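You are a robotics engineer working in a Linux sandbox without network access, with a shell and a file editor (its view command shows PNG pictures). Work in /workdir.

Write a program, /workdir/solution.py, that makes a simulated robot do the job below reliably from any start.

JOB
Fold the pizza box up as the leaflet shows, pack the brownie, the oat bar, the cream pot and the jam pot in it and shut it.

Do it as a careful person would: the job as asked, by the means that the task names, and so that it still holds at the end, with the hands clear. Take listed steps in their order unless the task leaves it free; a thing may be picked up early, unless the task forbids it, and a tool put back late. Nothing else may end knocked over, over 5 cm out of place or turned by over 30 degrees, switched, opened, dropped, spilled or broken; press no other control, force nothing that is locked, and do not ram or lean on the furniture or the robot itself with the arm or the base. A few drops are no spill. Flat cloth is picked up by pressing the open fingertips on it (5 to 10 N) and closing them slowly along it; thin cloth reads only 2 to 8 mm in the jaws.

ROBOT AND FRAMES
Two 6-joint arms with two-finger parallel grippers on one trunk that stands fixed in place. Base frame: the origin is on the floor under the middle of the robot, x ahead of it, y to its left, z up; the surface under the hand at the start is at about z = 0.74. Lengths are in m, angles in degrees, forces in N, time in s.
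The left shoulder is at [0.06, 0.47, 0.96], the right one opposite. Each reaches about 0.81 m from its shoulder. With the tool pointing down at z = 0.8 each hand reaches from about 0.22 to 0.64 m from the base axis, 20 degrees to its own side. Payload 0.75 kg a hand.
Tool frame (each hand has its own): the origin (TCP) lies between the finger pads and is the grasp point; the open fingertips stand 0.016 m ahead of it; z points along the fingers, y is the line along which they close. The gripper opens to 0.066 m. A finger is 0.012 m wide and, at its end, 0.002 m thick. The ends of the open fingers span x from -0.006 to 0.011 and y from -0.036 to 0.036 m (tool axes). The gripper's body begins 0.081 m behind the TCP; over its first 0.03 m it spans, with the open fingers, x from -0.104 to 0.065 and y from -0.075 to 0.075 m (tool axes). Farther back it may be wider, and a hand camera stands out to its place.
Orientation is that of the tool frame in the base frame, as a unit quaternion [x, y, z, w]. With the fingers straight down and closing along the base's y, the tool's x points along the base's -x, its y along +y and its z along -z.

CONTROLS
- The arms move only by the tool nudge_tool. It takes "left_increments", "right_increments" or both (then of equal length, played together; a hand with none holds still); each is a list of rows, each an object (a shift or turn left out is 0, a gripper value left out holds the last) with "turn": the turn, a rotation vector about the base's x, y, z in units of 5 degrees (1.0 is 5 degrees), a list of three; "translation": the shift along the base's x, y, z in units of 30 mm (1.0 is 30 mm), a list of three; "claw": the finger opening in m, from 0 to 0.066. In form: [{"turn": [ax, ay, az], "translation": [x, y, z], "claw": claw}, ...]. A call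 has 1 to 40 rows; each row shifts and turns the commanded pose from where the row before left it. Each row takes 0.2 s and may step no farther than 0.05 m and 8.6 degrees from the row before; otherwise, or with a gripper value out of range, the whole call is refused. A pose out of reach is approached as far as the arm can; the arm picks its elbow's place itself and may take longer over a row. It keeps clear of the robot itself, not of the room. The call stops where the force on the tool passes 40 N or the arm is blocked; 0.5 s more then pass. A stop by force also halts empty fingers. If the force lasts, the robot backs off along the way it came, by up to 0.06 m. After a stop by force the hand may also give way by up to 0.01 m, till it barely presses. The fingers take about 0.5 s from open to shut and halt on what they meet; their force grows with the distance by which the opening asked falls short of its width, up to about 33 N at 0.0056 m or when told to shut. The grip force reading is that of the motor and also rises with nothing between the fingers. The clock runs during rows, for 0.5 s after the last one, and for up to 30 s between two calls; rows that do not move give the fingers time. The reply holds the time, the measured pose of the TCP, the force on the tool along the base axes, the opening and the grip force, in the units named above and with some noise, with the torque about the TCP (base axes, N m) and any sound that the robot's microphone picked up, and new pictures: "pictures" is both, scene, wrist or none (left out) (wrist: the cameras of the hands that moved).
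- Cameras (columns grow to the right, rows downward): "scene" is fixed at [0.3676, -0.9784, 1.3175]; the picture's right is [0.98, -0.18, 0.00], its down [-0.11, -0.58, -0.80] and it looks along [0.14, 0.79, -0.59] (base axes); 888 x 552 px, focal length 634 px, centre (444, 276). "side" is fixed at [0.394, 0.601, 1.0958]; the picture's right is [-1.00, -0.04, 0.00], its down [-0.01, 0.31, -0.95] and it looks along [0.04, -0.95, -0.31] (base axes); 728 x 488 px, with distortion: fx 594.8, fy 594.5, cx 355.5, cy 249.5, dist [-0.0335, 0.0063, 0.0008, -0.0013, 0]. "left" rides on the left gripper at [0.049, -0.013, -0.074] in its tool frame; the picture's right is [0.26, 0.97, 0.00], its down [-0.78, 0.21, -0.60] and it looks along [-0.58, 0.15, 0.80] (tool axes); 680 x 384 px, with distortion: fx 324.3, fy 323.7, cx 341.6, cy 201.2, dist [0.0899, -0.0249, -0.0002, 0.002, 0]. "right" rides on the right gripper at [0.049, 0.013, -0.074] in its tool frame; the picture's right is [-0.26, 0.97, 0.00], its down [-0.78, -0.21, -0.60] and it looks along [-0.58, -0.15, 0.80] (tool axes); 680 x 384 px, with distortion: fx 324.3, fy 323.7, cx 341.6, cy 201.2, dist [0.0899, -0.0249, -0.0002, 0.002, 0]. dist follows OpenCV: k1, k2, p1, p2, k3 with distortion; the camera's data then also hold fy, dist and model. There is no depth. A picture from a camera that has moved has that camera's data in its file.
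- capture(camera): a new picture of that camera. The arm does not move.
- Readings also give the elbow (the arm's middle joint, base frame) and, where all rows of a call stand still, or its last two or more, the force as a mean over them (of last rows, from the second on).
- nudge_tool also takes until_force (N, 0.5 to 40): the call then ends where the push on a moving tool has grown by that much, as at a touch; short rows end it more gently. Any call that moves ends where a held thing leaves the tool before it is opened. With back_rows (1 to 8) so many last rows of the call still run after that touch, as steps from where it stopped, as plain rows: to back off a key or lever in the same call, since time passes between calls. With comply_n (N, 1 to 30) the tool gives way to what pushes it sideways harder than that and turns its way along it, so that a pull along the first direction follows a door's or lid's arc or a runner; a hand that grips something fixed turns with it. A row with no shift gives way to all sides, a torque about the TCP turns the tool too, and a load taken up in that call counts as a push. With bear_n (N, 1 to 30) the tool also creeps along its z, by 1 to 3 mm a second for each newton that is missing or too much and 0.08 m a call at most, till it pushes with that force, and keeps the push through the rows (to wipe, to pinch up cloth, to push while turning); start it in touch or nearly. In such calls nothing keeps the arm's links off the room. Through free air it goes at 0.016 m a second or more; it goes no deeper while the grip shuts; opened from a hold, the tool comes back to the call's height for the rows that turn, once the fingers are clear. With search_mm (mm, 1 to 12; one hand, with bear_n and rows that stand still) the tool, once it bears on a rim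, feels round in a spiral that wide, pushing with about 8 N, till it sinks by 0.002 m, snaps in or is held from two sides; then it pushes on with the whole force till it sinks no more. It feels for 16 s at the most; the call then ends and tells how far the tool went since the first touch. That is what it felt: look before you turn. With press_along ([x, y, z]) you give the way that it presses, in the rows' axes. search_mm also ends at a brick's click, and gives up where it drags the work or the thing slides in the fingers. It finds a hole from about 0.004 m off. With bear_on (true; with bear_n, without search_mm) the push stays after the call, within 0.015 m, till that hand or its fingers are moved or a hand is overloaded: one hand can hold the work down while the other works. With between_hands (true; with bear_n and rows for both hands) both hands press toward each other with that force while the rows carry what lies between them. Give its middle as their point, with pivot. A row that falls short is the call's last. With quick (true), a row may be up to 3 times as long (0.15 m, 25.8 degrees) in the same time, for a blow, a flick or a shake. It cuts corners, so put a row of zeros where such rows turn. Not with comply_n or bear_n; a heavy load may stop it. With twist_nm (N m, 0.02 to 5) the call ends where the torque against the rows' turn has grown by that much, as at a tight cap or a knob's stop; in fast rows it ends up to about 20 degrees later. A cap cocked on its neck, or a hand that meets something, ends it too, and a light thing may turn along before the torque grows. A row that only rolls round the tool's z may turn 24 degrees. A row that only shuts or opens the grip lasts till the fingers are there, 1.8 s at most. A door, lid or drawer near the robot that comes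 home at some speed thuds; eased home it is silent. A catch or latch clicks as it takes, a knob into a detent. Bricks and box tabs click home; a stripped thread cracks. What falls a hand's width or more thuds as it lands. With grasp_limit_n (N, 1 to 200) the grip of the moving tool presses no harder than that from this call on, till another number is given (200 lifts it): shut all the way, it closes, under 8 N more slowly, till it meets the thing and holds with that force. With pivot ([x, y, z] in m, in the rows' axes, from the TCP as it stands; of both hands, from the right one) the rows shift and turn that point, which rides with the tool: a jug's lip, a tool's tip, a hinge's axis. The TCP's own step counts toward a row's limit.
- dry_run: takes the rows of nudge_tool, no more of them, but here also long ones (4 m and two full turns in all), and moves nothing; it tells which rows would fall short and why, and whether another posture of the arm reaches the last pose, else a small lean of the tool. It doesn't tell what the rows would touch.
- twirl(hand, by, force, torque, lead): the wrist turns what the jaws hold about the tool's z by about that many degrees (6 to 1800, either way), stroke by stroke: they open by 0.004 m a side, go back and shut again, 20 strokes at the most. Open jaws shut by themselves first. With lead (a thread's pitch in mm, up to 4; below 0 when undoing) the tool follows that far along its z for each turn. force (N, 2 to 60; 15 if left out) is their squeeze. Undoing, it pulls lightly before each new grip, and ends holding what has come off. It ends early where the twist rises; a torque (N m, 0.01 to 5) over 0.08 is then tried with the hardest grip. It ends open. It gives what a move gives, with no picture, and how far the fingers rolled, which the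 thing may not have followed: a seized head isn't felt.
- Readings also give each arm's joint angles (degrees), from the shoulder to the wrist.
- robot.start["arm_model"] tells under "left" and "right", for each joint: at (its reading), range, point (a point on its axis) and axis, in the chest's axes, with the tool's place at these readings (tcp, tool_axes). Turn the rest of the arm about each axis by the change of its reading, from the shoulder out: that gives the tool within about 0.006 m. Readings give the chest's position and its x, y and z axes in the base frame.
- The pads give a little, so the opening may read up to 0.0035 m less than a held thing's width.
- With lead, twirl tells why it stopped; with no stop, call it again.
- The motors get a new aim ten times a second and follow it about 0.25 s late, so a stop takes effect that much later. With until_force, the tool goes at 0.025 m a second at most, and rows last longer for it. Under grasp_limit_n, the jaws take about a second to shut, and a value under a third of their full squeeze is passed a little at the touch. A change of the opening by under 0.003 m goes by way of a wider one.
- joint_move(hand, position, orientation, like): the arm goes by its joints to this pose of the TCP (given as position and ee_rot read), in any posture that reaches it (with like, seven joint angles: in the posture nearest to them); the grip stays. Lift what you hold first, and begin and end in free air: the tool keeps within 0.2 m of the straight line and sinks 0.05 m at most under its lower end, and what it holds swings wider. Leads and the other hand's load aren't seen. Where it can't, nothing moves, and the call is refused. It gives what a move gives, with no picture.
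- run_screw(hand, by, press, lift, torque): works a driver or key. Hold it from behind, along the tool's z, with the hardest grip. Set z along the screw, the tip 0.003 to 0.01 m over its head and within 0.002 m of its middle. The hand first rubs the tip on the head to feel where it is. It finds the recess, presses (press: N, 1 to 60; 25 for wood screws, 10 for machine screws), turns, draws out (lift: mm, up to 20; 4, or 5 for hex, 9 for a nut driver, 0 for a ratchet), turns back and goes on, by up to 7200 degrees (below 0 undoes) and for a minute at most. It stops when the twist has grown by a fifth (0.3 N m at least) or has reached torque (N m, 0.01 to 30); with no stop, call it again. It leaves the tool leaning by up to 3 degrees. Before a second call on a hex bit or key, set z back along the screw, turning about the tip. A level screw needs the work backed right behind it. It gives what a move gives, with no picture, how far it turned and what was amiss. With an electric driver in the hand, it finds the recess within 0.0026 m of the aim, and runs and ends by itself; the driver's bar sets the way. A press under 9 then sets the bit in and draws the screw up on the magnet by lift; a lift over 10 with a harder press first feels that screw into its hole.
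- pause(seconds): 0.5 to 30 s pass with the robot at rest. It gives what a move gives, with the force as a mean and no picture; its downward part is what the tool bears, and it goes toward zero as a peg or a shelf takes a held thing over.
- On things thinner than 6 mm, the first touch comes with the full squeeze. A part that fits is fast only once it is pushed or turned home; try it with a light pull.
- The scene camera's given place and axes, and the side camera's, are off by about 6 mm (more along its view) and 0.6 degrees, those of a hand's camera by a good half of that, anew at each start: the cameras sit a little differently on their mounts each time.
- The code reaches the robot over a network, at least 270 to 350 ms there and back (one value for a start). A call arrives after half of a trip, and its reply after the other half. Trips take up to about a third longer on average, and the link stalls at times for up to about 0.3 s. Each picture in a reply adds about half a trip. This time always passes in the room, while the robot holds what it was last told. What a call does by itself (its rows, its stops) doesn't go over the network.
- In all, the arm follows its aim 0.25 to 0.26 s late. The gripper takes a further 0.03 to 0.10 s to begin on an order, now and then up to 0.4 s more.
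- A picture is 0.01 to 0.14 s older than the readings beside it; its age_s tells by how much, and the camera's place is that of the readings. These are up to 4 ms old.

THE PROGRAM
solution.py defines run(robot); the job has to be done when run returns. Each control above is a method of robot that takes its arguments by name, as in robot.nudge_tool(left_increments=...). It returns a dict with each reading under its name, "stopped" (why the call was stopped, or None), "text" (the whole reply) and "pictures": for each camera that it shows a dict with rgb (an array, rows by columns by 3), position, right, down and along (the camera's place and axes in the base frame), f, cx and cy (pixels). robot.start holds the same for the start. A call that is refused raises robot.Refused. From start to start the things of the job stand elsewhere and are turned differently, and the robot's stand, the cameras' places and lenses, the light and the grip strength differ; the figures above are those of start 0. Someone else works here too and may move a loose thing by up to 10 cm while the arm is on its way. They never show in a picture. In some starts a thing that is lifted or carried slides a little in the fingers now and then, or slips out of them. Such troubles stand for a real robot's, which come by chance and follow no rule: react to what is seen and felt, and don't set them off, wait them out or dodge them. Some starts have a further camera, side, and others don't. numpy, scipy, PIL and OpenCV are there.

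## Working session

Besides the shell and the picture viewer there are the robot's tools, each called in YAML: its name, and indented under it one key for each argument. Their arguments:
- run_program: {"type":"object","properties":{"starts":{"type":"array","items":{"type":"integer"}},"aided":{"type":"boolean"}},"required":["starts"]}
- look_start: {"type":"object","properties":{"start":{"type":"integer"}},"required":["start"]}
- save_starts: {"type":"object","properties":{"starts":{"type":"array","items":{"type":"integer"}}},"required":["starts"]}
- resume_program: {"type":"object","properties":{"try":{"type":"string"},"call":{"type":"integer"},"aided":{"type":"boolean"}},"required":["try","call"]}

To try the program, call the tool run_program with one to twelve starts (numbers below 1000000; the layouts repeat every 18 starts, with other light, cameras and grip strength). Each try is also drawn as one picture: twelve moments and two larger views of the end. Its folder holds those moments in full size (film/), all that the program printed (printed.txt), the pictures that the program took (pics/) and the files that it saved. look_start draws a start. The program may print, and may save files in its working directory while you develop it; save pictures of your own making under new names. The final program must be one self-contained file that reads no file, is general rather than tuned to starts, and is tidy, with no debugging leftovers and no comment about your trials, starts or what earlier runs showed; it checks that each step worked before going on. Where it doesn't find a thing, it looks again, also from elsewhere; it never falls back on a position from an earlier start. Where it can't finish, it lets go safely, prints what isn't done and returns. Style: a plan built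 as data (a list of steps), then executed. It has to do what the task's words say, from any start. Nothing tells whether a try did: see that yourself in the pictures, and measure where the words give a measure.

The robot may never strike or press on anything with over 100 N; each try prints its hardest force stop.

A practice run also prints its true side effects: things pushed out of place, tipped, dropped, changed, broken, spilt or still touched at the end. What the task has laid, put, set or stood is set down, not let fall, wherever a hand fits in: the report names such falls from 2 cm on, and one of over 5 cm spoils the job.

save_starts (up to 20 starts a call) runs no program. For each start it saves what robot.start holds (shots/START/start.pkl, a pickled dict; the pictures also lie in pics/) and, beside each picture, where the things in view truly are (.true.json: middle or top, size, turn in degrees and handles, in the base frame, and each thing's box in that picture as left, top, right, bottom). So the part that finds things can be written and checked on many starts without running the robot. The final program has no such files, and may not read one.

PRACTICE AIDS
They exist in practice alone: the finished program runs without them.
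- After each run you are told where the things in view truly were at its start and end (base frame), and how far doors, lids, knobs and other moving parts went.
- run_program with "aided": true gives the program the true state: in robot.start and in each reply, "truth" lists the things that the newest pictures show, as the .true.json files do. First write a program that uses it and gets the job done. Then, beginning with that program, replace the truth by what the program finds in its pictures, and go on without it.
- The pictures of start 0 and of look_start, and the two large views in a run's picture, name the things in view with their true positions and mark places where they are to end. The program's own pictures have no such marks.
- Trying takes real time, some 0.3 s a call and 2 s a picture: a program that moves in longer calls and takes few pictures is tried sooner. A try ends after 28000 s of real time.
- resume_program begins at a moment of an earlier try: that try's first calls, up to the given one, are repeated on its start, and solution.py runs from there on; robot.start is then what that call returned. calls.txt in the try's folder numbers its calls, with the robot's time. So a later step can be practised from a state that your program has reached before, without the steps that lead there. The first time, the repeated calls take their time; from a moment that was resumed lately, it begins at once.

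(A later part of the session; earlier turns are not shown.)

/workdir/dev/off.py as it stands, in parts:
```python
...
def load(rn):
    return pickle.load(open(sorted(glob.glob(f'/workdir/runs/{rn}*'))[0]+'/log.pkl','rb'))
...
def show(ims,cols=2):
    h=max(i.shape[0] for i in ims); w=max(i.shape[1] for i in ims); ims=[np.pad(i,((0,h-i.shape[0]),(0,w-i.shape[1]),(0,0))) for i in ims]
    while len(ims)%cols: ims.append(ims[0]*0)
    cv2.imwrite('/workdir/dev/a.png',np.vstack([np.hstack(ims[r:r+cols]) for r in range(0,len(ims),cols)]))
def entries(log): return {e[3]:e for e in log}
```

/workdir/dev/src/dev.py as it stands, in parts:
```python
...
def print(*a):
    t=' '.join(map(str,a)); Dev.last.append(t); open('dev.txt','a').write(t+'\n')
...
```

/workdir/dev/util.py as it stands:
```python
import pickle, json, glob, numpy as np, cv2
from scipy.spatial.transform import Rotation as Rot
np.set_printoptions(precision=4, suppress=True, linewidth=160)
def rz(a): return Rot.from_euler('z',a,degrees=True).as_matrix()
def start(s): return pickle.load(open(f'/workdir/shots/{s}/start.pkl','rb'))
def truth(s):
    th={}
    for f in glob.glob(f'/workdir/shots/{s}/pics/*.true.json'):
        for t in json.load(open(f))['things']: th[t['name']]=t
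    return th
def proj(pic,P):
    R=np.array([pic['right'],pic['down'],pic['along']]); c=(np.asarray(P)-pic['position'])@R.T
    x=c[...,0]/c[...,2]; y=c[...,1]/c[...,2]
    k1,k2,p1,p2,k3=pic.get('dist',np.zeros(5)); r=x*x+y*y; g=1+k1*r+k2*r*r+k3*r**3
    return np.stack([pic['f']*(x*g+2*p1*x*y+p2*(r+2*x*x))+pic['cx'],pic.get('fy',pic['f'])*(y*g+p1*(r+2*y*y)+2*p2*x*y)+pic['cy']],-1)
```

```bash
cd /workdir/dev; cat src/m6_lid.py src/m7_pack.py src/m8_plan.py
```

```text
def lid_pose(rise):
    """The lid's pose in the box frame, with its plane so far up from lying open: first the back wall turns, then the lid on it."""
    return folded({**dict.fromkeys(NAMES, 0), 'back wall': min(rise, 90), 'lid': max(0, rise - 90)})['lid']


def poke(job, y, z, opening=0):
    """The pose with the left hand's lower fingertip here, coming down from in front of the box."""
    return job.sight.box @ Pose(vec(10, y, z) + opening / 8 ** 0.5 * (Y + Z), turn(X, 45) @ down(0))


def face_front(job):
    """Bring the left hand in front of the box, and see where the box lies from there."""
    job.left.travel(poke(job, -130, 110), claw=OPEN)
    job.sight.doubt(2, 0.5)
    job.sight.update(job.picture('left'))


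def hold_front(job):
    """Press on the front wall with the left hand, to keep the box down and in its place."""
    arm = job.left
    job.right.park()
    calibrate(job, arm)
    face_front(job)
    arm.move(poke(job, -101, 74), poke(job, -82.4, 53), claw=0, step=10)
    arm.settle(poke(job, -82.4, 51))
    arm.move(poke(job, -82.4, 44.6), push=wrench(-13 * Z, 0 * Z), wait=2, free=False)
    job.sight.doubt(folds={'wall top': (90, 3), 'inner wall': (89, 3)})


def let_go(job):
    arm = job.left
    arm.move(arm.goal + 4 * Z, push=np.zeros(6), free=False, wait=1)
    arm.move(arm.goal + 20 * Z, poke(job, -150, 130), step=15)
    arm.park()


def lift_lid(job):
    """Lift the lid by its left wing, far enough for it to stay clear of the table."""
    sight, arm = job.sight, job.right

    def grip(rise):
        return sight.box @ Pose(lid_pose(rise)(vec(-80, 255, 20)), turn(X, min(0.4 * rise, 25)) @ down(-90))

    for _ in range(3):
        start = max(0, sight.angles['back wall'])
        job.hover(lambda: grip(start) + 80 * Z)
        arm.move(grip(start) + 35 * Z, grip(start), claw=30, step=12)
        arm.settle(grip(start))
        arm.move(arm.goal, claw=0, wait=5, free=False, grasp_limit_n=10)
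        arm.move(*map(grip, np.arange(start + 3, 73, 3)), free=False, wait=10)
        arm.move(*map(grip, range(69, 29, -3)), free=False, wait=2)
        arm.move(arm.goal, claw=30, wait=3, free=False, grasp_limit_n=200)
        arm.move(arm.goal + 60 * Z, arm.goal + 100 * Z, claw=[30, OPEN])
        sight.doubt(folds={'lid': (0, 4), 'left lid wing': (92, 4)})
        job.look({'back wall': (0, 50)}, 3)
        if sight.angles['back wall'] + sight.angles['lid'] > 12:
            return
    raise Trouble('the lid does not come up')


def behind_lid(job, rise, out=0):
    """The pose with the right fingertips on the lid's outside, near its far edge."""
    tilt = np.interp(rise, [90, 160], [45, 25])
    corner = 4.8 * abs(np.sin(np.radians(180 - rise - tilt)))
    return job.sight.box @ Pose(lid_pose(rise)(vec(0, np.interp(rise, [120, 160], [285, 255]) + out, -corner)), turn(X, -tilt) @ down(-90))


def push_lid(job, start, end, **options):
    job.right.move(*(behind_lid(job, rise) for rise in np.linspace(start, end, int(abs(end - start) / 3) + 2)[1:]), **options)


def swing_lid(job, end, **options):
    """Get behind the lid with the right hand and push it over."""
    start = np.clip(job.sight.angles['back wall'] + job.sight.angles['lid'] - 16, 8, 90)
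    job.right.travel(behind_lid(job, start, 65), claw=44, height=1020)
    job.right.move(behind_lid(job, start), step=15)
    push_lid(job, start, end, **options)


def raise_lid(job):
    """Fold the back wall up against the ears, and let the lid come back to where it stands open by itself."""
    swing_lid(job, 125, wait=10)
    push_lid(job, 125, 50)
    job.right.move(behind_lid(job, 50, 70))
    job.sight.doubt(folds={'back wall': (40, 1), 'lid': (12, 4), 'right back ear': (88, 3), 'left back ear': (88, 3)})
    job.overlook()
    job.look({'back wall': (20, 70)}, 3)


def lid_covers(job, picture, rise):
    """Whether a hand's picture shows white card all over where the lid would be."""
    points = lid_pose(rise)(np.mgrid[-70:71:7, 150:300:7, 0:1].reshape(3, -1).T)
    job.sight.mask_fingers(picture)
    pixels = picture.project((job.sight.eye(picture).inv() @ job.sight.box)(points))
    u, v = pixels[picture.shows(pixels)].astype(int).T
    return len(u) > 20 and np.mean(picture.blue[v, u] > 0.6 * picture.bright) > 0.7


def tuck_flap(job):
    """Bring the lid down with the right hand and take it over with the left, one fingertip on the lid and one on its flap.
    Then, with the right hand standing behind the box as a stop, lead the flap down behind the front wall."""
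    sight, right, left, opening = job.sight, job.right, job.left, 24

    def stop(back, z):
        return sight.box @ Pose([0, 105.4 + back, z], turn(X, -3) @ down(-90))

    for _ in range(3):
        face_front(job)
        left.move(poke(job, -126, 70), poke(job, -106, 33), poke(job, -97.5, 27), claw=0, step=12)
        left.settle(poke(job, -95.4, 27))
        swing_lid(job, 160)
        right.settle(behind_lid(job, 160))
        left.move(poke(job, -119, 44), poke(job, -129, 79), poke(job, -115, 105, opening), poke(job, -95, 97, opening), claw=[0, 0, opening, opening], step=12)
        left.settle(poke(job, -92, 95, opening))
        left.move(poke(job, -83, 87, opening), step=4)
        left.settle(poke(job, -83, 87, opening), tries=2)
        right.move(right.goal + 25 * Z, stop(30, 95), stop(20, 25), stop(16, 6), step=20)
        right.settle(stop(0, 4))
        right.move(stop(0, 0), push=wrench(-18 * Z, 0 * Z), free=False, wait=2)
        for y, z in [(-80, 78), (-78, 68), (-78, 58), (-79, 49.5), (-86, 49.5)]:
            left.move(poke(job, y, z, opening), step=5)
            left.settle(poke(job, y, z, opening))
        right.move(right.goal + 3 * Z, push=np.zeros(6), free=False)
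        right.move(stop(15, 20), stop(70, 50), stop(90, 130))
        if lid_covers(job, job.picture('left'), 173):
            return
        left.move(poke(job, -100, 62, opening), poke(job, -150, 130))
        left.park()
        sight.doubt(folds={'lid': (44, 5)})
        job.overlook()
        job.look({'back wall': (30, 80)}, 20)
    raise Trouble('the flap does not go in')


def press_lid(job):
    """Press the lid home, take both hands away and see that it stays shut."""
    sight, right, left = job.sight, job.right, job.left
    for _ in range(3):
        right.travel(behind_lid(job, 160) + 20 * Z, claw=44)
        right.move(behind_lid(job, 168), step=15)
        push_lid(job, 168, 178)
        right.settle(behind_lid(job, 178))
        if left.claw < OPEN:
            left.move(poke(job, -100, 62, 24), poke(job, -135, 100, 24), poke(job, -150, 130), claw=[24, 24, OPEN], step=15)
            left.park()
        push_lid(job, 178, 181)
        right.settle(behind_lid(job, 181))
        right.move(right.goal + 10 * Z, right.goal + 60 * Z, step=10)
        sight.doubt(folds={'back wall': (87.5, 1.5), 'lid flap': (87, 3)})
        job.overlook()
        job.look({'lid': (40, 100)}, 6)
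        if sight.angles['back wall'] + sight.angles['lid'] > 174:
            right.park()
            return
    raise Trouble('the lid does not stay shut')


class Snack:
    """A thing to pack: its size, the turn that leaves it looking the same, and its spot in the box (x, y, azimuth)."""

    def __init__(self, name, size, symmetry, spot):
        self.name, self.size, self.symmetry, self.spot = name, vec(*size), symmetry, spot
        self.pose = None


def snacks():
    return {snack.name: snack for snack in [
        Snack('brownie', (52, 52, 24), 90, (-27, 41, 90)), Snack('oat bar', (75, 40, 20), 180, (-30, -33, 90)),
        Snack('jam pot', (45, 45, 21), 30, (32, -42, 90)), Snack('cream pot', (45, 45, 21), 30, (42, 29, 0))]}


def grip_at(place, azimuth, tilt):
    """The pose that holds a snack standing at this place, with the hand leaning toward its camera's side."""
    return Pose(place + 7 * Z, turn(Z, azimuth) @ turn(Y, tilt) @ down(0))


def choose_grips(arm, snack, place, azimuths, tilts):
    """The most upright poses in which an arm can take a snack and set it down at a place."""
    yaw = np.degrees(np.arctan2(*snack.pose.R[1::-1, 0]))
    for tilt in tilts:
        takes = [grip_at(snack.pose.p, yaw + change, tilt) for change in range(0, 360, snack.symmetry)]
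        leaves = [grip_at(place, azimuth, tilt) for azimuth in azimuths]
        takes, leaves = ([pose for pose in poses if arm.reaches(pose) and arm.reaches(pose + 60 * Z)] for poses in (takes, leaves))
        if takes and leaves:
            return [min(poses, key=lambda pose: abs(arm.solve(pose)[0][5])) for poses in (takes, leaves)]
    return None


def view(job, arm, point, distance):
    """A picture of a place on the table from a hand, with the other hand out of the way."""
    (job.left if arm is job.right else job.right).park()
    way = arm.chain.points[0] - point
    arm.travel(arm.facing(point, down(np.degrees(np.arctan2(way[1], way[0]))), distance, ABOVE_TIPS), claw=OPEN, height=950 * (arm is job.right))
    return job.picture(arm.name)


def carry(job, arm, snack, take, leave, clear):
    """Pick a snack up and set it down; give up as soon as it is not in the fingers."""
    def held():
        return snack.size[1] - 14 < arm.width < snack.size[1] + 5

    height = job.sight.box.p[2] + clear
    arm.travel(take + 55 * Z, claw=OPEN, height=0)
    arm.move(take + 30 * Z, step=15)
    arm.settle(take + 30 * Z)
    arm.move(take, step=8)
    arm.settle(take, tries=2)
    arm.move(arm.goal, claw=0, free=False, wait=6, grasp_limit_n=4)
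    over = Pose([*leave.p[:2], height], leave.R)
    for stage in [lambda: arm.move(Pose([*take.p[:2], height], take.R), step=12), lambda: arm.travel(over, height=0), lambda: arm.settle(over, 2),
                  lambda: arm.move(leave + 10 * Z, step=10), lambda: arm.settle(leave + 8 * Z, tries=2),
                  lambda: arm.move(leave, step=3, wait=1), lambda: arm.settle(leave, tries=1)]:
        if not held():
            break
        stage()
    snack.pose = Pose(arm.pose.p * [1, 1, 0] + (leave.p[2] - 7) * Z, leave.R @ take.R.T @ snack.pose.R)
    arm.move(arm.goal, claw=min(OPEN, snack.size[1] + 9), free=False, wait=4, grasp_limit_n=200)
    arm.move(arm.goal + 30 * Z, arm.goal + 60 * Z, claw=[arm.claw, OPEN], step=15)


def next_move(job, snack):
    """The arm that takes a snack on, its two poses and how high it carries: the right into the box, or the left to the right."""
    box = job.sight.box
    grips = choose_grips(job.right, snack, box([*snack.spot[:2], CARD]), job.sight['box'][3] + snack.spot[2] + vec(0, 180), (0, 10))
    if grips:
        return job.right, *grips, 66
    grips = choose_grips(job.left, snack, vec(max(job.edge + 45, 320), -56, box.p[2]), (120, 90, 150), (0, 10, 20, 30, 40))
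    if grips:
        return job.left, *grips, 45
    raise Trouble(f'the {snack.name} is out of reach')


def in_box(job, snack):
    return np.abs(job.sight.box.inv()(snack.pose.p)[:2]).max() < 70


def pack(job, name):
    snack = job.snacks[name]
    for _ in range(6):
        locate(job, snack)
        if in_box(job, snack):
            return
        arm, take, leave, clear = next_move(job, snack)
        carry(job, arm, snack, take, leave, clear)
    raise Trouble(f'the {name} is not in the box')


PLAN = [
    (survey,),
    (fold, 'right side', 85, 156),
    (set_station, 105, -275, 170),
    (fold, 'left side', 83, 156),
    (fold_ear, 'right front ear', 62, 125),
    (fold_ear, 'left front ear', 62, 125),
    (fold_ear, 'right back ear', 84, 152),
    (fold_ear, 'left back ear', 84, 152),
    (fold, 'wall top', 44, 113),
    (fold, 'front wall', 47, 93),
    (straighten, 'right side'),
    (straighten, 'left side'),
    (roll_in,),
    (set_station, 95, -350, 198),
    (fold, 'right lid wing', 85, 158),
    (fold, 'left lid wing', 85, 158),
    (fold, 'lid flap', 62, 118),
    (set_station, 75, -205, 187, 14),
    (hold_front,),
    (lift_lid,),
    (raise_lid,),
    (let_go,),
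    (pack, 'brownie'),
    (pack, 'oat bar'),
    (pack, 'jam pot'),
    (pack, 'cream pot'),
    (tuck_flap,),
    (press_lid,)]
```

```bash
cd /workdir/dev; cat src/dev.py e.py; cat v.py off.py
```

```text
import pickle, time, os, traceback
np.set_printoptions(precision=1, suppress=True, linewidth=220)
SH={'right side':'RS','left side':'LS','right front ear':'RFE','left front ear':'LFE','right back ear':'RBE','left back ear':'LBE','front wall':'FW','wall top':'WT','inner wall':'IW','back wall':'BW','right lid wing':'RW','left lid wing':'LW','lid flap':'LF'}
class Dev:
    log=[]; n=0; states={}; th={}; new={}; job=None; tag=''; loud=False; cut=None; show=(); split=0
Dev.say=print; Dev.last=['','']
def print(*a):
    t=' '.join(map(str,a)); Dev.last.append(t); open('dev.txt','a').write(t+'\n')
def _call(self, control, **kw):
    rep=Dev.call0(self,control,**kw); Dev.n+=1; Dev.job=self
    keep={k:v for k,v in rep.items() if k!='pictures'}
    if rep.get('pictures'): keep['pictures']={c:{**d,'rgb':cv2.imencode('.jpg',np.asarray(d['rgb']),[1,96,cv2.IMWRITE_JPEG_SAMPLING_FACTOR,cv2.IMWRITE_JPEG_SAMPLING_FACTOR_444])[1]} for c,d in rep['pictures'].items()}
    Dev.log.append((Dev.tag,keep,(control,kw,(self.sight.x.copy(),self.sight.P.copy()) if rep.get('pictures') else None),Dev.n))
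    Dev.new={t['name']:t for t in rep.get('truth',[])} if rep.get('pictures') else {}; Dev.th.update(Dev.new)
    return rep
Dev.call0=Cell.call; Cell.call=_call
def truth(name): return Dev.th.get('pizza box '+name,{}).get('now',np.nan)
def _send(self,rows,free,**kw):
    loud=Dev.loud==3 or (Dev.loud and not free and (Dev.loud==2 or 'grasp_limit_n' in kw))
    if loud and Dev.split and len(rows)>Dev.split:
        for i in range(0,len(rows),Dev.split):
            rep=_send(self,rows[i:i+Dev.split],free,**kw)
            if rep['stopped']: break
        return rep
    if loud: kw.setdefault('pictures','wrist')
    goal=self.goal; rep=Dev.send0(self,rows,free,**kw)
    extra=' | '.join(l for l in rep['text'].split('\n') if not l.startswith(('left','right','clock','chest','stopped','stops so','picture','truth')) and l.strip())[:150]
    if loud or rep["stopped"] or 'sound' in rep['text']:
        if Dev.cut and self.name=='right':
            a,b=Dev.cut.tips(); where=f"in{a} out{b} F={(self.reading('wrist_force')@Dev.cut.frame.R).round()} slid={self.job.sight.box.inv()(np.array(Dev.th['pizza box']['centre'])*1000)@PANELS[Dev.cut.name].out:.0f} q4={self.q[3]:.0f},{self.q[4]:.0f}"
        else:
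            B=self.job.sight.box; now=self.pose; where=f"p={B.inv()(now.p)} d={(now.p-goal.p)@B.R} dr={rotvec(now.R@goal.R.T)@B.R} F={(self.reading('wrist_force')@B.R).round()}"
        print(Dev.n,Dev.tag,self.name[0],where,f"w={self.width:.1f} g={self.reading('finger_force'):.0f}",(rep['stopped'] or '')[:80],extra,(' '.join(f'{SH.get(n,n)}={truth(n)}' for n in Dev.show) if Dev.show else tstr()) if rep.get('pictures') else '')
    return rep
Dev.send0=Arm.send; Arm.send=_send
def _sec(self,job,name):
    Dev.sec0(self,job,name); Dev.cut=self
Dev.sec0=Section.__init__; Section.__init__=_sec
def _look(self,ranges=None,shift=6):
    t=time.process_time(); n=Dev.n; Dev.look0(self,ranges,shift); S=self.sight
    b=Dev.th.get('pizza box'); err=f"box={S['box'][[0,1,3]].round()}"+(f" e={S['box'][:2]-np.array(b['centre'][:2])*1000}" if b else '')
    bad=' '.join(f'{SH.get(k,k)}={S.angles[k]:.0f}/{truth(k):.0f}' for k in NAMES if k in (ranges or {}) or abs(S.angles[k]-truth(k))>4)
    if ranges or Dev.n>n+2 or bad: print('  see',Dev.n,Dev.tag,'RETRY'*(Dev.n>n+2),bad,err,'t=%.0f'%self.reply['clock'])
    mark(self,None)
Dev.look0=Job.look; Job.look=_look
def tstr():
    out=' '.join(f"{SH.get(n[10:],n[10:])}={t['now']:.0f}" for n,t in sorted(Dev.th.items()) if 'now' in t and abs(t['now'])>.5)
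    if 'pizza box' in Dev.th:
        b=Dev.th['pizza box']; out+=f" box={np.array(b['centre'])*1000} {b['yaw']} tilt={b['tilt']}"
    return out
def tag(t): Dev.tag=t
def snap(job,cam='scene'): return job.picture(cam)
def mark(job,name=''):
    S=job.sight
    Dev.states[Dev.n]=dict(x=S.x.copy(),P=S.P.copy(),reply={k:v for k,v in job.reply.items() if k!='pictures'},th=dict(Dev.th),
        extra={k:v for k,v in vars(job).items() if k not in('robot','reply','sight','left','right','snacks') and not callable(v)},
        arms={a.name:dict(slack=a.slack,claw=a.claw,q_goal=a.q_goal,load=a.load,goal=(a.goal.p,a.goal.R),aim=(a.aim.p,a.aim.R)) for a in(job.left,job.right)})
    if name is not None: print('MARK',Dev.n,name,'t=%.0f'%job.reply['clock'])
def restore(robot,run,n):
    import glob
    d=[f for f in sorted(glob.glob(f'/workdir/runs/{run}*/states.pkl'))][0]; Dev.states=pickle.load(open(d,'rb')); st=Dev.states[n]; Dev.states={k:v for k,v in Dev.states.items() if k<=n}
    class R:
        start={**st['reply'],**robot.start}
        def __getattr__(s,k): return getattr(robot,k)
    job=Job(R()); job.sight.x,job.sight.P=st['x'],st['P']; Dev.n=n; Dev.th=st['th']; vars(job).update(st['extra']); job.snacks=snacks()
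    for a in(job.left,job.right):
        v=dict(st['arms'][a.name]); v['goal']=Pose(*v['goal']); v['aim']=Pose(*v['aim']); vars(a).update(v)
    return job
def steps(job,plan):
    for f,*args in plan:
        tag(' '.join([f.__name__[:5]]+[SH.get(a,a) for a in args[:1] if isinstance(a,str)])); Dev.cut=None; f(job,*args); mark(job,Dev.tag)
def run(robot):
    try: main(robot)
    except Trouble as e: print('TROUBLE',Dev.n,Dev.tag,e)
    except Exception: print('CRASH',Dev.n,Dev.tag,traceback.format_exc()[-900:])
    finally:
        print('END',tstr()); os.rename('dev.txt','dev.log') if os.path.exists('dev.txt') else 0; Dev.say(Dev.last[-2][:250],Dev.last[-1][:200],sep='\n')
        Dev.log.append(('start',dict(robot.start),None,-1))
        pickle.dump(Dev.log,open('log.pkl','wb')); pickle.dump(Dev.states,open('states.pkl','wb'))




def locate(job, snack):
    if snack.name not in Dev.th: view(job,job.left,vec(470,150,745),380)
    def tru():
        t=Dev.th[snack.name]; c=1000*np.array(t['centre']); snack.pose=Pose([*c[:2],job.sight.box.p[2]+c[2]-snack.size[2]/2-739.3],turn(Z,t['yaw']))
    if snack.pose is None: tru()
    if in_box(job,snack):
        job.overlook(); job.look(shift=3); tru(); print('  packed',snack.name,job.sight.box.inv()(snack.pose.p),Dev.th[snack.name]['tilt']); return
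    arm=next_move(job,snack)[0]
    view(job,arm,snack.pose.p+20*Z,210); tru()


def main(robot):
    job=Job(robot); Dev.th={t['name']:t for t in robot.start['truth']}; job.snacks=snacks()
    steps(job,PLAN[:1]); print('edge',job.edge)
    for pt in ([470,130,745],[470,250,745]): view(job,job.left,vec(*pt),380)
    for s in snacks().values():
        if s.name in Dev.th: view(job,job.left,1000*np.array(Dev.th[s.name]['centre'])+[8,-8,8],210)
    job.left.park()
    steps(job,PLAN[1:])
    job.call('pause',seconds=10); snap(job)
# usage: v.py run cols width  n:cam[:x0,y0,x1,y1] ...
import sys,glob
from util import *
r=sys.argv[1].split('_'); run=sorted(glob.glob(f'/workdir/runs/{int(r[0]):03d}_*'+(f'start{r[1]}' if r[1:] else '')))[0]; cols,w=int(sys.argv[2]),int(sys.argv[3])
log=pickle.load(open(run+'/log.pkl','rb')); ims=[]
ent={e[3] if len(e)>3 else i+1:e for i,e in enumerate(log)}
for a in sys.argv[4:]:
    t=a.split(':'); cam={'r':'right','l':'left','s':'scene','d':'side'}[t[1]]
    ns=[int(t[0])] if '-' not in t[0] else range(int(t[0].split('-')[0]),int(t[0].split('-')[1])+1)
    for n in ns:
        if n not in ent or cam not in ent[n][1].get('pictures',{}): continue
        im=ent[n][1]['pictures'][cam]['rgb']; im=(im if im.ndim==3 else cv2.imdecode(im,1))[:,:,::-1]
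        if len(t)>2: c=list(map(int,t[2].split(','))); im=im[c[1]:c[3],c[0]:c[2]]
        im=(255*(im/255.)**.8).astype(np.uint8)
        im=cv2.resize(im,(w,int(im.shape[0]*w/im.shape[1])),interpolation=cv2.INTER_AREA if w<im.shape[1] else cv2.INTER_CUBIC)
        cv2.putText(im,f'{n} {ent[n][0]}',(4,16),0,.55,(0,0,255),2); ims.append(im)
h=max(i.shape[0] for i in ims); ims=[np.pad(i,((0,h-i.shape[0]),(0,0),(0,0))) for i in ims]
while len(ims)%cols: ims.append(np.zeros_like(ims[0]))
cv2.imwrite('/workdir/dev/a.png',np.vstack([np.hstack(ims[r:r+cols]) for r in range(0,len(ims),cols)]))
import sys,pickle,glob,time
exec(''.join(open(f).read() for f in sorted(glob.glob('/workdir/dev/src/m*.py'))+['/workdir/dev/x.py']))
np.set_printoptions(precision=1,suppress=True,linewidth=200)
def load(rn):
    return pickle.load(open(sorted(glob.glob(f'/workdir/runs/{rn}*'))[0]+'/log.pkl','rb'))
def cell(log):
    class R: start={**pickle.load(open('/workdir/shots/0/start.pkl','rb')),**log[-1][1]}
    job=Job(R); job.log=log; return job
def pic(job,e,cam=None,state=True):
    for k in job.log[:-1]:
        if k[3]<=e[3]: job.reply={**job.reply,**k[1]}
    cam=cam or list(e[1]['pictures'])[0]
    if state and e[2][2]: job.sight.x,job.sight.P=(a.copy() for a in e[2][2])
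    d=e[1]['pictures'][cam]; d={**d,'rgb':d['rgb'] if d['rgb'].ndim==3 else cv2.imdecode(d['rgb'],1)}
    return Picture(cam,d) if cam=='scene' else Picture(cam,d,getattr(job,cam).q,getattr(job,cam).width)
def tr(e): return {t['name'].replace('pizza box ',''):t for t in e[1].get('truth',[])}

def draw(S,p,among=None,scale=1.5):
    S.mask_fingers(p); n,_,px,nm,_=S.outline(p,among); im=cv2.resize(np.ascontiguousarray((255*(p.rgb[:,:,::-1]/255.)**.8).astype(np.uint8)),None,fx=scale,fy=scale)
    if len(n):
        off,found,lit=p.edges(px,nm,2.5)
        for q,o,f,l in zip(px,off,found,lit): cv2.circle(im,tuple(((q+.5)*scale).astype(int)),1,(0,255,0) if f and abs(o)<1.5 else (0,0,255) if l else (255,0,0),-1)
    return im
def show(ims,cols=2):
    h=max(i.shape[0] for i in ims); w=max(i.shape[1] for i in ims); ims=[np.pad(i,((0,h-i.shape[0]),(0,w-i.shape[1]),(0,0))) for i in ims]
    while len(ims)%cols: ims.append(ims[0]*0)
    cv2.imwrite('/workdir/dev/a.png',np.vstack([np.hstack(ims[r:r+cols]) for r in range(0,len(ims),cols)]))
def entries(log): return {e[3]:e for e in log}
```

```bash
cd /workdir/dev; cat bench.py t17.py; for s in 0 3 9 4; do echo == $s; tail -32 ../runs/079_start$s/dev.log | cut -c1-230; done
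```

```text
# re-does the looks after bites in logged runs; bench.py run...
from off import *
from multiprocessing import Pool
SH={'right side':'RS','left side':'LS','right front ear':'RFE','left front ear':'LFE','right back ear':'RBE','left back ear':'LBE','front wall':'FW','wall top':'WT','inner wall':'IW','back wall':'BW','right lid wing':'RW','left lid wing':'LW','lid flap':'LF'}
LONG={v:k for k,v in SH.items()}
def cases(rn):
    log=load(rn); E=entries(log); out=[]; known={}
    for n in sorted(E):
        e=E[n]
        if n<3 or not e[2]: continue
        if e[2][0]=='capture' and e[2][1]['camera']=='right' and E[n-1][2][1].get('camera')=='scene':
            before=dict(known); now={k:v['now'] for m in (n-1,n) for k,v in tr(E[m]).items() if 'now' in v}; known.update(now)
            paused=any(E[m][2][0]=='pause' for m in range(n-7,n-1)) and not any(E[m][2][0]=='capture' for m in range(n-4,n-1))
            if paused and e[0].startswith('fold'): out.append((n,LONG[e[0].split()[1]],before,dict(known)))
    return log,E,out
def one(rn):
    log,E,cs=cases(rn); job=cell(log); res=[]
    for n,name,before,after in cs:
        p2=pic(job,E[n]); p1=pic(job,E[n-1]); S=job.sight
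        for k,v in before.items():
            if k in NAMES and abs(S.angles[k]-v)>7 and k not in('wall top','inner wall'): S.doubt(folds={k:(v,2)})
        start=before.get(name,0); t=after.get(name,np.nan)
        ranges={name:(max(-2,start-6),t+14)}
        if 'ear' in name: w=PANELS[name].parent; ranges[w]=(max(72,S.angles[w]-10),min(91,S.angles[w]+9))
        if 'side' in name and t>75: S.doubt(folds={e:(-7,4) for e in NAMES if PANELS[e].parent==name})
        if name=='front wall': ranges.update({s:(70,90) for s in SIDES})
        ok=S.observe([p1,p2],ranges,10 if 'ear' not in name else 6)
        res.append((rn[-7:],n,ok,{SH[k]:(round(S.angles[k]),after.get(k)) for k in ranges},S.match[0]))
    return res
if __name__=='__main__':
    with Pool(2) as P: R=sum(P.map(one,sys.argv[1:]),[])
    errs=[abs(a-b) for r in R for a,b in r[3].values() if b is not None]
    for r in R:
        if not r[2] or any(b is not None and abs(a-b)>4.5 for a,b in r[3].values()): print(r)
    print(len(R),'mean err %.2f'%np.mean(errs),'>4.5:',sum(e>4.5 for e in errs),'match %.2f'%np.mean([r[4] for r in R]),'min %.2f'%np.min([r[4] for r in R]))
from off import *
rn=sys.argv[1]; lo,hi=int(sys.argv[2]),int(sys.argv[3]); name=sys.argv[4]
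log=load(rn); job=cell(log); E=entries(log)
last=[e for e in log[:-1] if e[3]<=lo+8 and e[2][2]][-1]
st=pickle.load(open(glob.glob(f'/workdir/runs/{rn}*')[0]+'/states.pkl','rb')); k=max(n for n in st if n<=lo); job.sight.x,job.sight.P=st[k]['x'],st[k]['P']
pic(job,last,state=False); cut=Section(job,name)
for e in log[:-1]:
    job.reply={**job.reply,**e[1]}
    if lo<=e[3]<=hi and e[2][0]!='capture':
        a,b=cut.tips(); t=e[1]['text']
        print(e[3],e[2][0][:5],len(e[2][1].get('right_increments',[])),a,b,(job.right.reading('wrist_force')@cut.frame.R).round(),'w=%.1f'%job.right.width,'g=%.0f'%job.right.reading('finger_force'),(e[1]['stopped'] or '')[28:70],'click'*t.count('click'))
== 0
  see 261 fold_ LBE  LS=85/85 LBE=36/35 box=[ 405. -267.  175.] e=[-0.6 -1.2] t=519
  see 273 fold_ LBE  RS=83/84 box=[ 437. -277.  169.] e=[-0.3 -0.1] t=539
  see 287 fold_ LBE  LS=79/79 LBE=77/77 box=[ 436. -280.  168.] e=[-1.8 -0.4] t=571
  see 301 fold_ LBE  LS=78/79 LBE=90/88 box=[ 436. -283.  168.] e=[-0.6 -0.5] t=608
MARK 301 fold_ LBE t=608
  see 323 fold WT  WT=20/20 box=[ 435. -285.  168.] e=[0.2 0.1] t=649
334 fold WT r in[-21.5   4. ] out[-5.4 18.6] F=[-2.  1.  5.] slid=-0 q4=78,35 w=21.8 g=0 stopped in row 1 (right hand): the held thing left the tool; the commanded pose   
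  see 337 fold WT  WT=60/64 IW=7/1 box=[ 431. -303.  168.] e=[-0.4 -0.2] t=683
MARK 337 fold WT t=683
  see 340 fold FW  WT=60/64 IW=7/1 box=[ 430. -303.  168.] e=[-0.5 -0.1] t=690
  see 349 fold FW  WT=60/64 IW=7/1 RS=83/84 box=[ 438. -276.  169.] e=[-0.2 -0.6] t=704
  see 352 fold FW  WT=60/64 IW=6/1 box=[ 437. -275.  169.] e=[-1.1 -0.1] t=710
  see 366 fold FW  FW=20/20 WT=60/65 IW=6/2 RS=84/84 LS=78/79 box=[ 433. -293.  169.] e=[-0.1 -0.7] t=734
  see 381 fold FW  FW=43/43 IW=6/1 RS=82/82 LS=79/80 box=[ 428. -305.  169.] e=[-1.1 -0.4] t=763
  see 384 fold FW  IW=6/1 box=[ 428. -305.  169.] e=[-0.6 -0.1] t=769
  see 394 fold FW  IW=6/1 RS=82/82 box=[ 437. -275.  170.] e=[-0.6 -0. ] t=785
  see 397 fold FW  IW=6/1 box=[ 437. -275.  170.] e=[-0.9  0.1] t=791
  see 410 fold FW  FW=50/54 IW=6/1 RS=78/78 LS=73/73 box=[ 435. -279.  170.] e=[-0.9 -2.3] t=813
MARK 410 fold FW t=813
  see 413 strai RS  FW=50/54 IW=6/1 box=[ 435. -278.  170.] e=[-1. -1.] t=819
  see 420 strai RS  IW=6/1 RS=87/87 box=[ 438. -277.  169.] e=[-0.9 -0.4] t=832
MARK 420 strai RS t=832
  see 423 strai LS  IW=6/1 box=[ 438. -278.  169.] e=[-0.7 -0.7] t=837
  see 430 strai LS  IW=6/1 LS=84/85 LFE=76/83 box=[ 439. -277.  169.] e=[-0.  -0.2] t=850
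MARK 430 strai LS t=850
  see 433 roll_  IW=6/1 LFE=76/83 box=[ 439. -277.  169.] e=[-0.3 -0.2] t=857
452 roll_ r in[-13.2   6. ] out[1.2 4.9] F=[ 3. -3.  1.] slid=0 q4=-5,59 w=14.4 g=1 stopped in row 3 (right hand): the held thing left the tool; the commanded pose   
453 roll_ r in[-11.7   7.5] out[-0.7  6.8] F=[ 0. -1.  0.] slid=0 q4=-5,58 w=11.1 g=2 stopped in row 3 (right hand): the held thing left the tool; the commanded pose   
456 roll_ r in[-8.1  9.8] out[-1.8  9.7] F=[ 4. -2.  0.] slid=0 q4=-2,55 w=6.3 g=2 stopped in row 3 (right hand): the held thing left the tool; the commanded pose   
461 roll_ r in[-13.5   3.8] out[-7.6  4.4] F=[-6.  5.  1.] slid=0 q4=4,47 w=5.9 g=2 stopped in row 4 (right hand): the held thing left the tool; the commanded pose   
TROUBLE 464 roll_ the tabs have not clicked home
END FW=52 IW=1 LBE=88 LFE=83 LS=85 RBE=86 RFE=85 RS=87 WT=58 box=[ 439. -277.  741.] 169.0 tilt=0
== 3
  see 218 fold_ RBE  RS=86/87 RBE=41/40 box=[ 400. -275.  170.] e=[ 0.3 -7.8] t=426
  see 233 fold_ RBE  RS=84/85 RBE=75/75 box=[ 396. -275.  170.] e=[ 0.3 -8.5] t=458
  see 248 fold_ RBE  RS=83/84 RBE=87/86 box=[ 391. -273.  170.] e=[ 0.6 -8.6] t=490
MARK 248 fold_ RBE t=490
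257 fold_ LBE r p=[-52.6  97.9   3.5] d=[ 2.1  5.5 -0.9] dr=[ 0.9 -0.  -3.9] F=[2. 2. 4.] w=10.0 g=0 stopped in row 18 (right hand): the held thing left the tool; the commanded pose  
  see 263 fold_ LBE  LS=84/85 LBE=37/36 box=[ 375. -258.  175.] e=[ 0.2 -7.4] t=516
  see 275 fold_ LBE  RS=82/83 box=[ 401. -273.  171.] e=[ 0.3 -7.4] t=535
  see 290 fold_ LBE  LS=81/82 LBE=75/76 box=[ 402. -276.  170.] e=[-0.4 -7.3] t=568
  see 305 fold_ LBE  LS=80/81 LBE=90/89 box=[ 403. -279.  171.] e=[-0.1 -7.8] t=606
MARK 305 fold_ LBE t=606
  see 328 fold WT  WT=20/20 box=[ 402. -280.  171.] e=[ 0.5 -7.6] t=648
  see 343 fold WT  WT=34/40 IW=7/0 box=[ 402. -280.  171.] e=[ 0.1 -7.1] t=683
  see 357 fold WT  WT=60/66 IW=7/1 box=[ 401. -282.  171.] e=[-0.1 -8. ] t=715
MARK 357 fold WT t=715
  see 360 fold FW  WT=60/66 IW=7/1 box=[ 401. -282.  171.] e=[-0.2 -7.8] t=720
  see 374 fold FW  FW=27/24 WT=60/66 IW=7/2 RS=82/81 LS=80/80 box=[ 399. -290.  171.] e=[-0.3 -6.8] t=745
  see 387 fold FW  FW=50/53 IW=7/1 RS=80/80 LS=77/78 box=[ 397. -293.  171.] e=[-0.1 -7.4] t=770
MARK 387 fold FW t=770
  see 390 strai RS  IW=7/1 box=[ 397. -293.  171.] e=[-0.2 -7.1] t=777
  see 397 strai RS  IW=7/1 RS=86/86 RFE=78/84 box=[ 398. -291.  171.] e=[-0.1 -7.7] t=790
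MARK 397 strai RS t=790
  see 400 strai LS  IW=7/1 RFE=78/84 box=[ 398. -290.  171.] e=[ 0.1 -7.4] t=795
  see 407 strai LS  IW=7/1 RFE=78/84 LS=84/85 LFE=78/83 box=[ 400. -291.  171.] e=[-0.  -7.3] t=808
MARK 407 strai LS t=808
  see 410 roll_  IW=7/1 RFE=78/84 LFE=78/83 box=[ 400. -292.  171.] e=[ 0.  -8.3] t=815
427 roll_ r in[-16.4  11.3] out[ 1.9 10. ] F=[-0.  1. -0.] slid=8 q4=-1,51 w=18.4 g=0 stopped in row 3 (right hand): the held thing left the tool; the commanded pose   
428 roll_ r in[-14.5   9.7] out[0.7 8.6] F=[-0.  1.  0.] slid=8 q4=-1,51 w=15.2 g=1 stopped in row 4 (right hand): the held thing left the tool; the commanded pose   
430 roll_ r in[-13.9   6.1] out[0.4 5.1] F=[ 5. -4.  1.] slid=8 q4=-1,51 w=14.4 g=1 stopped in row 2 (right hand): the held thing left the tool; the commanded pose   
433 roll_ r in[-12.    9.9] out[-4.8  9.9] F=[-0.  1.  0.] slid=8 q4=3,47 w=7.2 g=2 stopped in row 3 (right hand): the held thing left the tool; the commanded pose   
438 roll_ r in[-12.7   5.9] out[-6.7  6.3] F=[-6.  6.  1.] slid=8 q4=7,42 w=6.0 g=2 stopped in row 3 (right hand): the held thing left the tool; the commanded pose   
TROUBLE 441 roll_ the tabs have not clicked home
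END FW=51 IW=1 LBE=89 LFE=83 LS=85 RBE=86 RFE=84 RS=86 WT=60 box=[ 400. -284.  742.] 172.0 tilt=0
== 9
  see 228 fold_ LFE  RBE=1/-12 box=[ 391. -288.  170.] e=[1.2 3.2] t=453
  see 240 fold_ LFE  RBE=1/-12 LS=78/78 LFE=77/77 box=[ 391. -291.  170.] e=[1.4 2.4] t=481
MARK 240 fold_ LFE t=481
  see 243 fold_ RBE  RBE=1/-12 box=[ 391. -290.  170.] e=[1.  2.9] t=487
  see 255 fold_ RBE  RS=86/88 RBE=39/39 box=[ 398. -285.  170.] e=[1.3 2.2] t=508
  see 270 fold_ RBE  RS=84/86 RBE=75/74 box=[ 396. -281.  170.] e=[1.9 1.9] t=541
  see 284 fold_ RBE  RS=83/85 RBE=87/87 box=[ 392. -280.  170.] e=[1.7 1.2] t=573
MARK 284 fold_ RBE t=573
292 fold_ LBE r p=[-56.6  99.8   3.3] d=[-2.7  7.4 -1. ] dr=[ 0.7  0.2 -5.5] F=[-1.  2.  5.] w=11.7 g=0 stopped in row 17 (right hand): the held thing left the tool; the commanded pose  
  see 298 fold_ LBE  LS=86/86 LBE=39/38 box=[ 384. -265.  172.] e=[1.6 2. ] t=599
  see 313 fold_ LBE  LS=80/80 LBE=79/79 box=[ 386. -267.  172.] e=[1.5 2.1] t=631
  see 327 fold_ LBE  LS=80/80 LBE=90/89 box=[ 386. -267.  172.] e=[1.6 4.2] t=668
MARK 327 fold_ LBE t=668
  see 350 fold WT  WT=17/19 box=[ 384. -272.  173.] e=[1.4 2.8] t=711
360 fold WT r in[-17.1   4.5] out[21.6 37.2] F=[-1. -0. -2.] slid=-3 q4=78,32 w=50.7 g=0 stopped in row 2 (right hand): the held thing left the tool; the commanded pose   
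  see 364 fold WT  WT=14/22 IW=7/-0 box=[ 381. -291.  173.] e=[1.2 2. ] t=736
  see 379 fold WT  WT=32/38 IW=7/1 box=[ 381. -292.  173.] e=[1.6 2.4] t=764
  see 392 fold WT  WT=61/65 IW=6/1 box=[ 379. -293.  173.] e=[1.4 2.9] t=796
MARK 392 fold WT t=796
  see 395 fold FW  IW=6/1 box=[ 379. -293.  173.] e=[0.8 3.3] t=801
  see 409 fold FW  FW=24/24 RS=82/84 LS=80/79 box=[ 377. -302.  172.] e=[0.4 3.1] t=826
  see 420 fold FW  RS=82/83 box=[ 400. -276.  169.] e=[1.8 2.9] t=847
  see 438 fold FW  FW=47/49 RS=81/83 LS=82/80 box=[ 397. -285.  170.] e=[1.8 1.3] t=880
MARK 438 fold FW t=880
  see 448 strai RS  RS=86/88 box=[ 402. -281.  169.] e=[1.9 2.8] t=900
MARK 448 strai RS t=900
  see 458 strai LS  LS=87/86 LFE=76/83 box=[ 405. -279.  168.] e=[2.7 3.9] t=918
MARK 458 strai LS t=918
  see 461 roll_  LFE=76/83 box=[ 404. -280.  168.] e=[2.  2.7] t=925
487 roll_ r in[-5.4 23.9] out[-1.9 24. ] F=[-4.  3.  2.] slid=-3 q4=-1,50 w=3.5 g=9 stopped in row 2 (right hand): the force on the tool passed its limit at 45 N (t  
TROUBLE 490 roll_ the tabs have not clicked home
END FW=47 IW=1 LBE=88 LFE=83 LW=1 LS=86 RBE=86 RFE=84 RS=87 WT=62 box=[ 402. -283.  741.] 168.0 tilt=0
== 4
  see 219 fold_ RBE  RS=81/88 RBE=44/40 box=[ 394. -283.  171.] e=[-1.9  1.7] t=433
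  see 222 fold_ RBE  RS=82/88 box=[ 394. -284.  171.] e=[-2.1  1.5] t=438
  see 234 fold_ RBE  RS=85/86 RBE=74/74 box=[ 391. -281.  171.] e=[-2.1  1.5] t=465
  see 248 fold_ RBE  RS=84/85 RBE=88/87 box=[ 386. -280.  171.] e=[-2.6  0.9] t=497
MARK 248 fold_ RBE t=497
256 fold_ LBE r p=[-57.   99.3   3.8] d=[-3.   6.9 -0.5] dr=[ 1.   0.3 -6.7] F=[1. 2. 3.] w=12.5 g=0 stopped in row 17 (right hand): the held thing left the tool; the commanded pose  
  see 262 fold_ LBE  LS=87/87 LBE=38/37 box=[ 380. -268.  173.] e=[-3.3  1.9] t=522
  see 277 fold_ LBE  LS=78/79 LBE=78/78 box=[ 381. -270.  173.] e=[-3.   1.4] t=554
  see 292 fold_ LBE  LS=78/79 LBE=89/88 box=[ 379. -273.  173.] e=[-3.7  2.3] t=591
MARK 292 fold_ LBE t=591
309 fold WT r in[-12.7   4.3] out[24.2 34.9] F=[-2.  2.  4.] slid=-2 q4=79,30 w=48.0 g=0 stopped in row 7 (right hand): the held thing left the tool; the commanded pose   
  see 313 fold WT  WT=17/13 IW=-1/5 box=[ 378. -284.  173.] e=[-2.3  1.9] t=630
  see 328 fold WT  WT=28/25 box=[ 376. -288.  173.] e=[-2.3  2.2] t=658
  see 341 fold WT  WT=62/57 IW=7/13 box=[ 375. -289.  173.] e=[-1.9  2.2] t=689
MARK 341 fold WT t=689
  see 344 fold FW  WT=62/57 IW=7/13 box=[ 375. -289.  173.] e=[-2.1  2.2] t=696
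  see 351 fold FW  WT=62/57 IW=7/13 RS=83/84 box=[ 401. -274.  170.] e=[-2.9  2.7] t=710
  see 354 fold FW  WT=62/57 IW=7/13 box=[ 401. -274.  170.] e=[-3.2  3. ] t=716
  see 368 fold FW  FW=24/24 WT=62/58 IW=7/13 RS=82/84 LS=79/79 box=[ 398. -284.  170.] e=[-2.9  2.5] t=741
  see 382 fold FW  FW=48/50 WT=62/53 IW=7/12 RS=81/82 LS=81/80 box=[ 396. -286.  170.] e=[-2.7  2.9] t=768
MARK 382 fold FW t=768
  see 385 strai RS  WT=62/53 IW=7/12 box=[ 396. -286.  170.] e=[-2.7  2.9] t=774
  see 392 strai RS  WT=62/53 IW=7/12 RS=87/88 box=[ 398. -284.  170.] e=[-2.5  1.9] t=787
MARK 392 strai RS t=787
  see 395 strai LS  WT=62/53 IW=7/12 box=[ 399. -284.  170.] e=[-2.1  2.2] t=792
  see 402 strai LS  WT=62/53 IW=7/12 LS=86/87 LFE=77/84 box=[ 400. -283.  170.] e=[-2.5  3. ] t=805
MARK 402 strai LS t=805
  see 405 roll_  WT=62/53 IW=7/12 LFE=77/84 box=[ 399. -283.  170.] e=[-2.7  2.6] t=812
420 roll_ r in[-24.3   4.8] out[0.1 4. ] F=[ 3. -2. -0.] slid=-2 q4=-3,48 w=24.4 g=2 stopped in row 3 (right hand): the held thing left the tool; the commanded pose   
424 roll_ r in[-17.2   7.6] out[7.6 6. ] F=[-3.  3.  0.] slid=-2 q4=-5,52 w=24.9 g=0 stopped in row 3 (right hand): the held thing left the tool; the commanded pose   
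TROUBLE 434 roll_ the tabs have not clicked home
END FW=49 IW=12 LBE=88 LFE=84 LS=87 RBE=86 RFE=85 RS=88 WT=53 box=[ 402. -286.  741.] 170.0 tilt=0
```

View /workdir/start0/pics/000_scene.png

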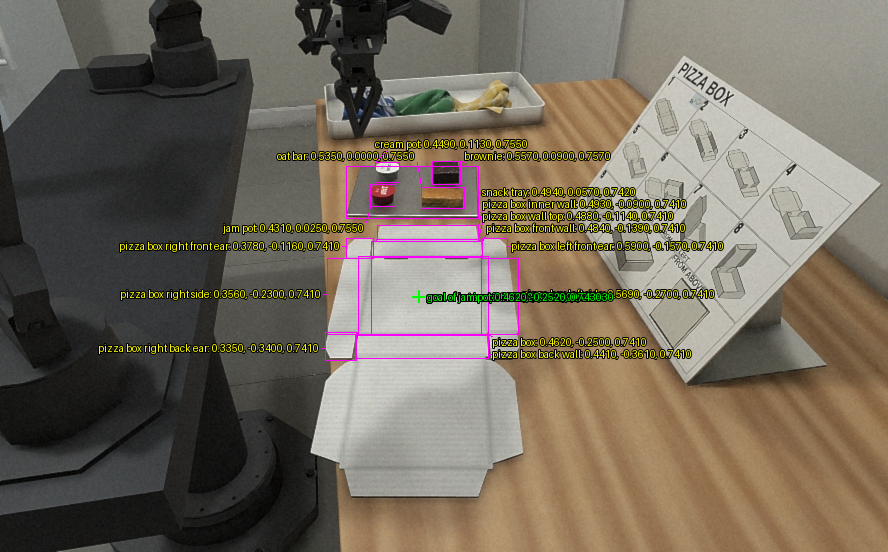

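```bash
cd /workdir/dev; cat > t19.py <<'EOF'
from off import *
ims=[]
for s in (0,1,2,3,4,6,9,14):
    log=load(f'079_start{s}'); E=entries(log)
    ns=[n for n in sorted(E) if 0<n<34 and 'left' in E[n][1].get('pictures',{})]
    print(s,ns)
    for n in (ns[0],ns[2],ns[-1]):
        im=cv2.imdecode(E[n][1]['pictures']['left']['rgb'],1)[:,:,::-1].copy(); cv2.putText(im,f'{s}:{n}',(4,20),0,.7,(0,0,255),2); ims.append(cv2.resize(im,None,fx=.85,fy=.85,interpolation=cv2.INTER_AREA))
show(ims[:12],3); import shutil; shutil.copy('a.png','b.png'); show(ims[12:],3)
print(E[ns[2]][1]['truth'])
EOF
python t19.py
```

```text
0 [14, 16, 18, 20, 22, 24]
1 [14, 16, 18, 20, 22, 24]
2 [14, 16, 18, 20, 22, 24]
3 [14, 17, 19, 21, 23, 25]
4 [14, 16, 18, 20, 22, 24]
6 [14, 16, 18, 20, 22, 24]
9 [14, 16, 18, 20, 22, 24]
14 [14, 16, 18, 20, 22, 24]
[{'name': 'pizza box', 'centre': [0.362, -0.245, 0.741], 'size': [0.173, 0.183, 0.003], 'yaw': -159.0, 'tilt': 0, 'foot_top_z': [0.74, 0.743]}, {'name': 'brownie', 'centre': [0.461, 0.231, 0.757], 'size': [0.052, 0.052, 0.024], 'yaw': -67.0, 'tilt': 0, 'foot_top_z': [0.745, 0.769]}, {'name': 'pizza box inside', 'top': [0.363, -0.247, 0.743], 'size': [0.146, 0.146], 'yaw': -159.0}, {'name': 'oat bar', 'centre': [0.489, 0.142, 0.755], 'size': [0.075, 0.04, 0.02], 'yaw': 16.0, 'tilt': 0, 'foot_top_z': [0.745, 0.765]}, {'name': 'cream pot', 'centre': [0.357, 0.195, 0.755], 'size': [0.045, 0.045, 0.021], 'yaw': -71.0, 'tilt': 0, 'foot_top_z': [0.745, 0.766]}, {'name': 'jam pot', 'centre': [0.387, 0.11, 0.755], 'size': [0.045, 0.045, 0.021], 'yaw': -71.0, 'tilt': 0, 'foot_top_z': [0.745, 0.766]}, {'name': 'snack tray', 'centre': [0.424, 0.17, 0.742], 'size': [0.19, 0.23, 0.005], 'yaw': -71.0, 'tilt': 0, 'foot_top_z': [0.74, 0.745]}, {'name': 'blue tea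 towel', 'centre': [0.35, 0.444, 0.767], 'corners': [[0.268, 0.362, 0.746], [0.365, 0.366, 0.76], [0.409, 0.524, 0.75], [0.301, 0.511, 0.762]], 'top_z': 0.828, 'own_corners': [[0.409, 0.524, 0.75], [0.359, 0.477, 0.745], [0.268, 0.362, 0.746], [0.385, 0.455, 0.773]], 'lies_open': 0.19}, {'name': 'green napkin', 'centre': [0.485, 0.466, 0.76], 'corners': [[0.387, 0.5, 0.768], [0.465, 0.359, 0.751], [0.525, 0.424, 0.754], [0.535, 0.518, 0.754]], 'top_z': 0.792, 'own_corners': [[0.501, 0.526, 0.745], [0.528, 0.443, 0.745], [0.465, 0.359, 0.751], [0.387, 0.5, 0.768]], 'lies_open': 0.31}, {'name': 'laundry tray', 'centre': [0.485, 0.47, 0.762], 'size': [0.23, 0.48, 0.045], 'yaw': -90.0, 'tilt': 0, 'foot_top_z': [0.74, 0.785]}, {'name': 'pizza box right back ear', 'centre': [0.303, -0.389, 0.741], 'handles': [[0.313, -0.405, 0.741]], 'moves': 'turns', 'axis': [-0.93, -0.37, 0.0], 'pivot': [0.293, -0.367, 0.741], 'now': 0.0, 'shut_open': [90.0, 0.0]}, {'name': 'pizza box right lid wing', 'centre': [0.352, -0.49, 0.741], 'handles': [[0.346, -0.502, 0.741]], 'moves': 'turns', 'axis': [-0.37, 0.93, 0.0], 'pivot': [0.367, -0.481, 0.741], 'now': 0.0, 'shut_open': [90.0, 0.0]}, {'name': 'pizza box back wall', 'centre': [0.404, -0.351, 0.741], 'moves': 'turns', 'axis': [-0.93, -0.37, 0.0], 'pivot': [0.396, -0.33, 0.741], 'now': -0.0, 'shut_open': [90.0, 0.0]}, {'name': 'pizza box lid', 'centre': [0.443, -0.451, 0.741], 'moves': 'turns', 'axis': [-0.93, -0.37, 0.0], 'pivot': [0.411, -0.37, 0.741], 'now': 0.0, 'shut_open': [90.0, 0.0]}, {'name': 'yellow bar cloth', 'centre': [0.619, 0.452, 0.762], 'corners': [[0.538, 0.371, 0.761], [0.612, 0.33, 0.786], [0.676, 0.548, 0.756], [0.657, 0.558, 0.767]], 'top_z': 0.793, 'own_corners': [[0.657, 0.558, 0.767], [0.632, 0.429, 0.745], [0.612, 0.33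, 0.786], [0.533, 0.493, 0.77]], 'lies_open': 0.33}, {'name': 'pizza box right side', 'centre': [0.261, -0.285, 0.741], 'moves': 'turns', 'axis': [-0.37, 0.93, 0.0], 'pivot': [0.282, -0.277, 0.741], 'now': 0.0, 'shut_open': [90.0, 0.0]}]
```

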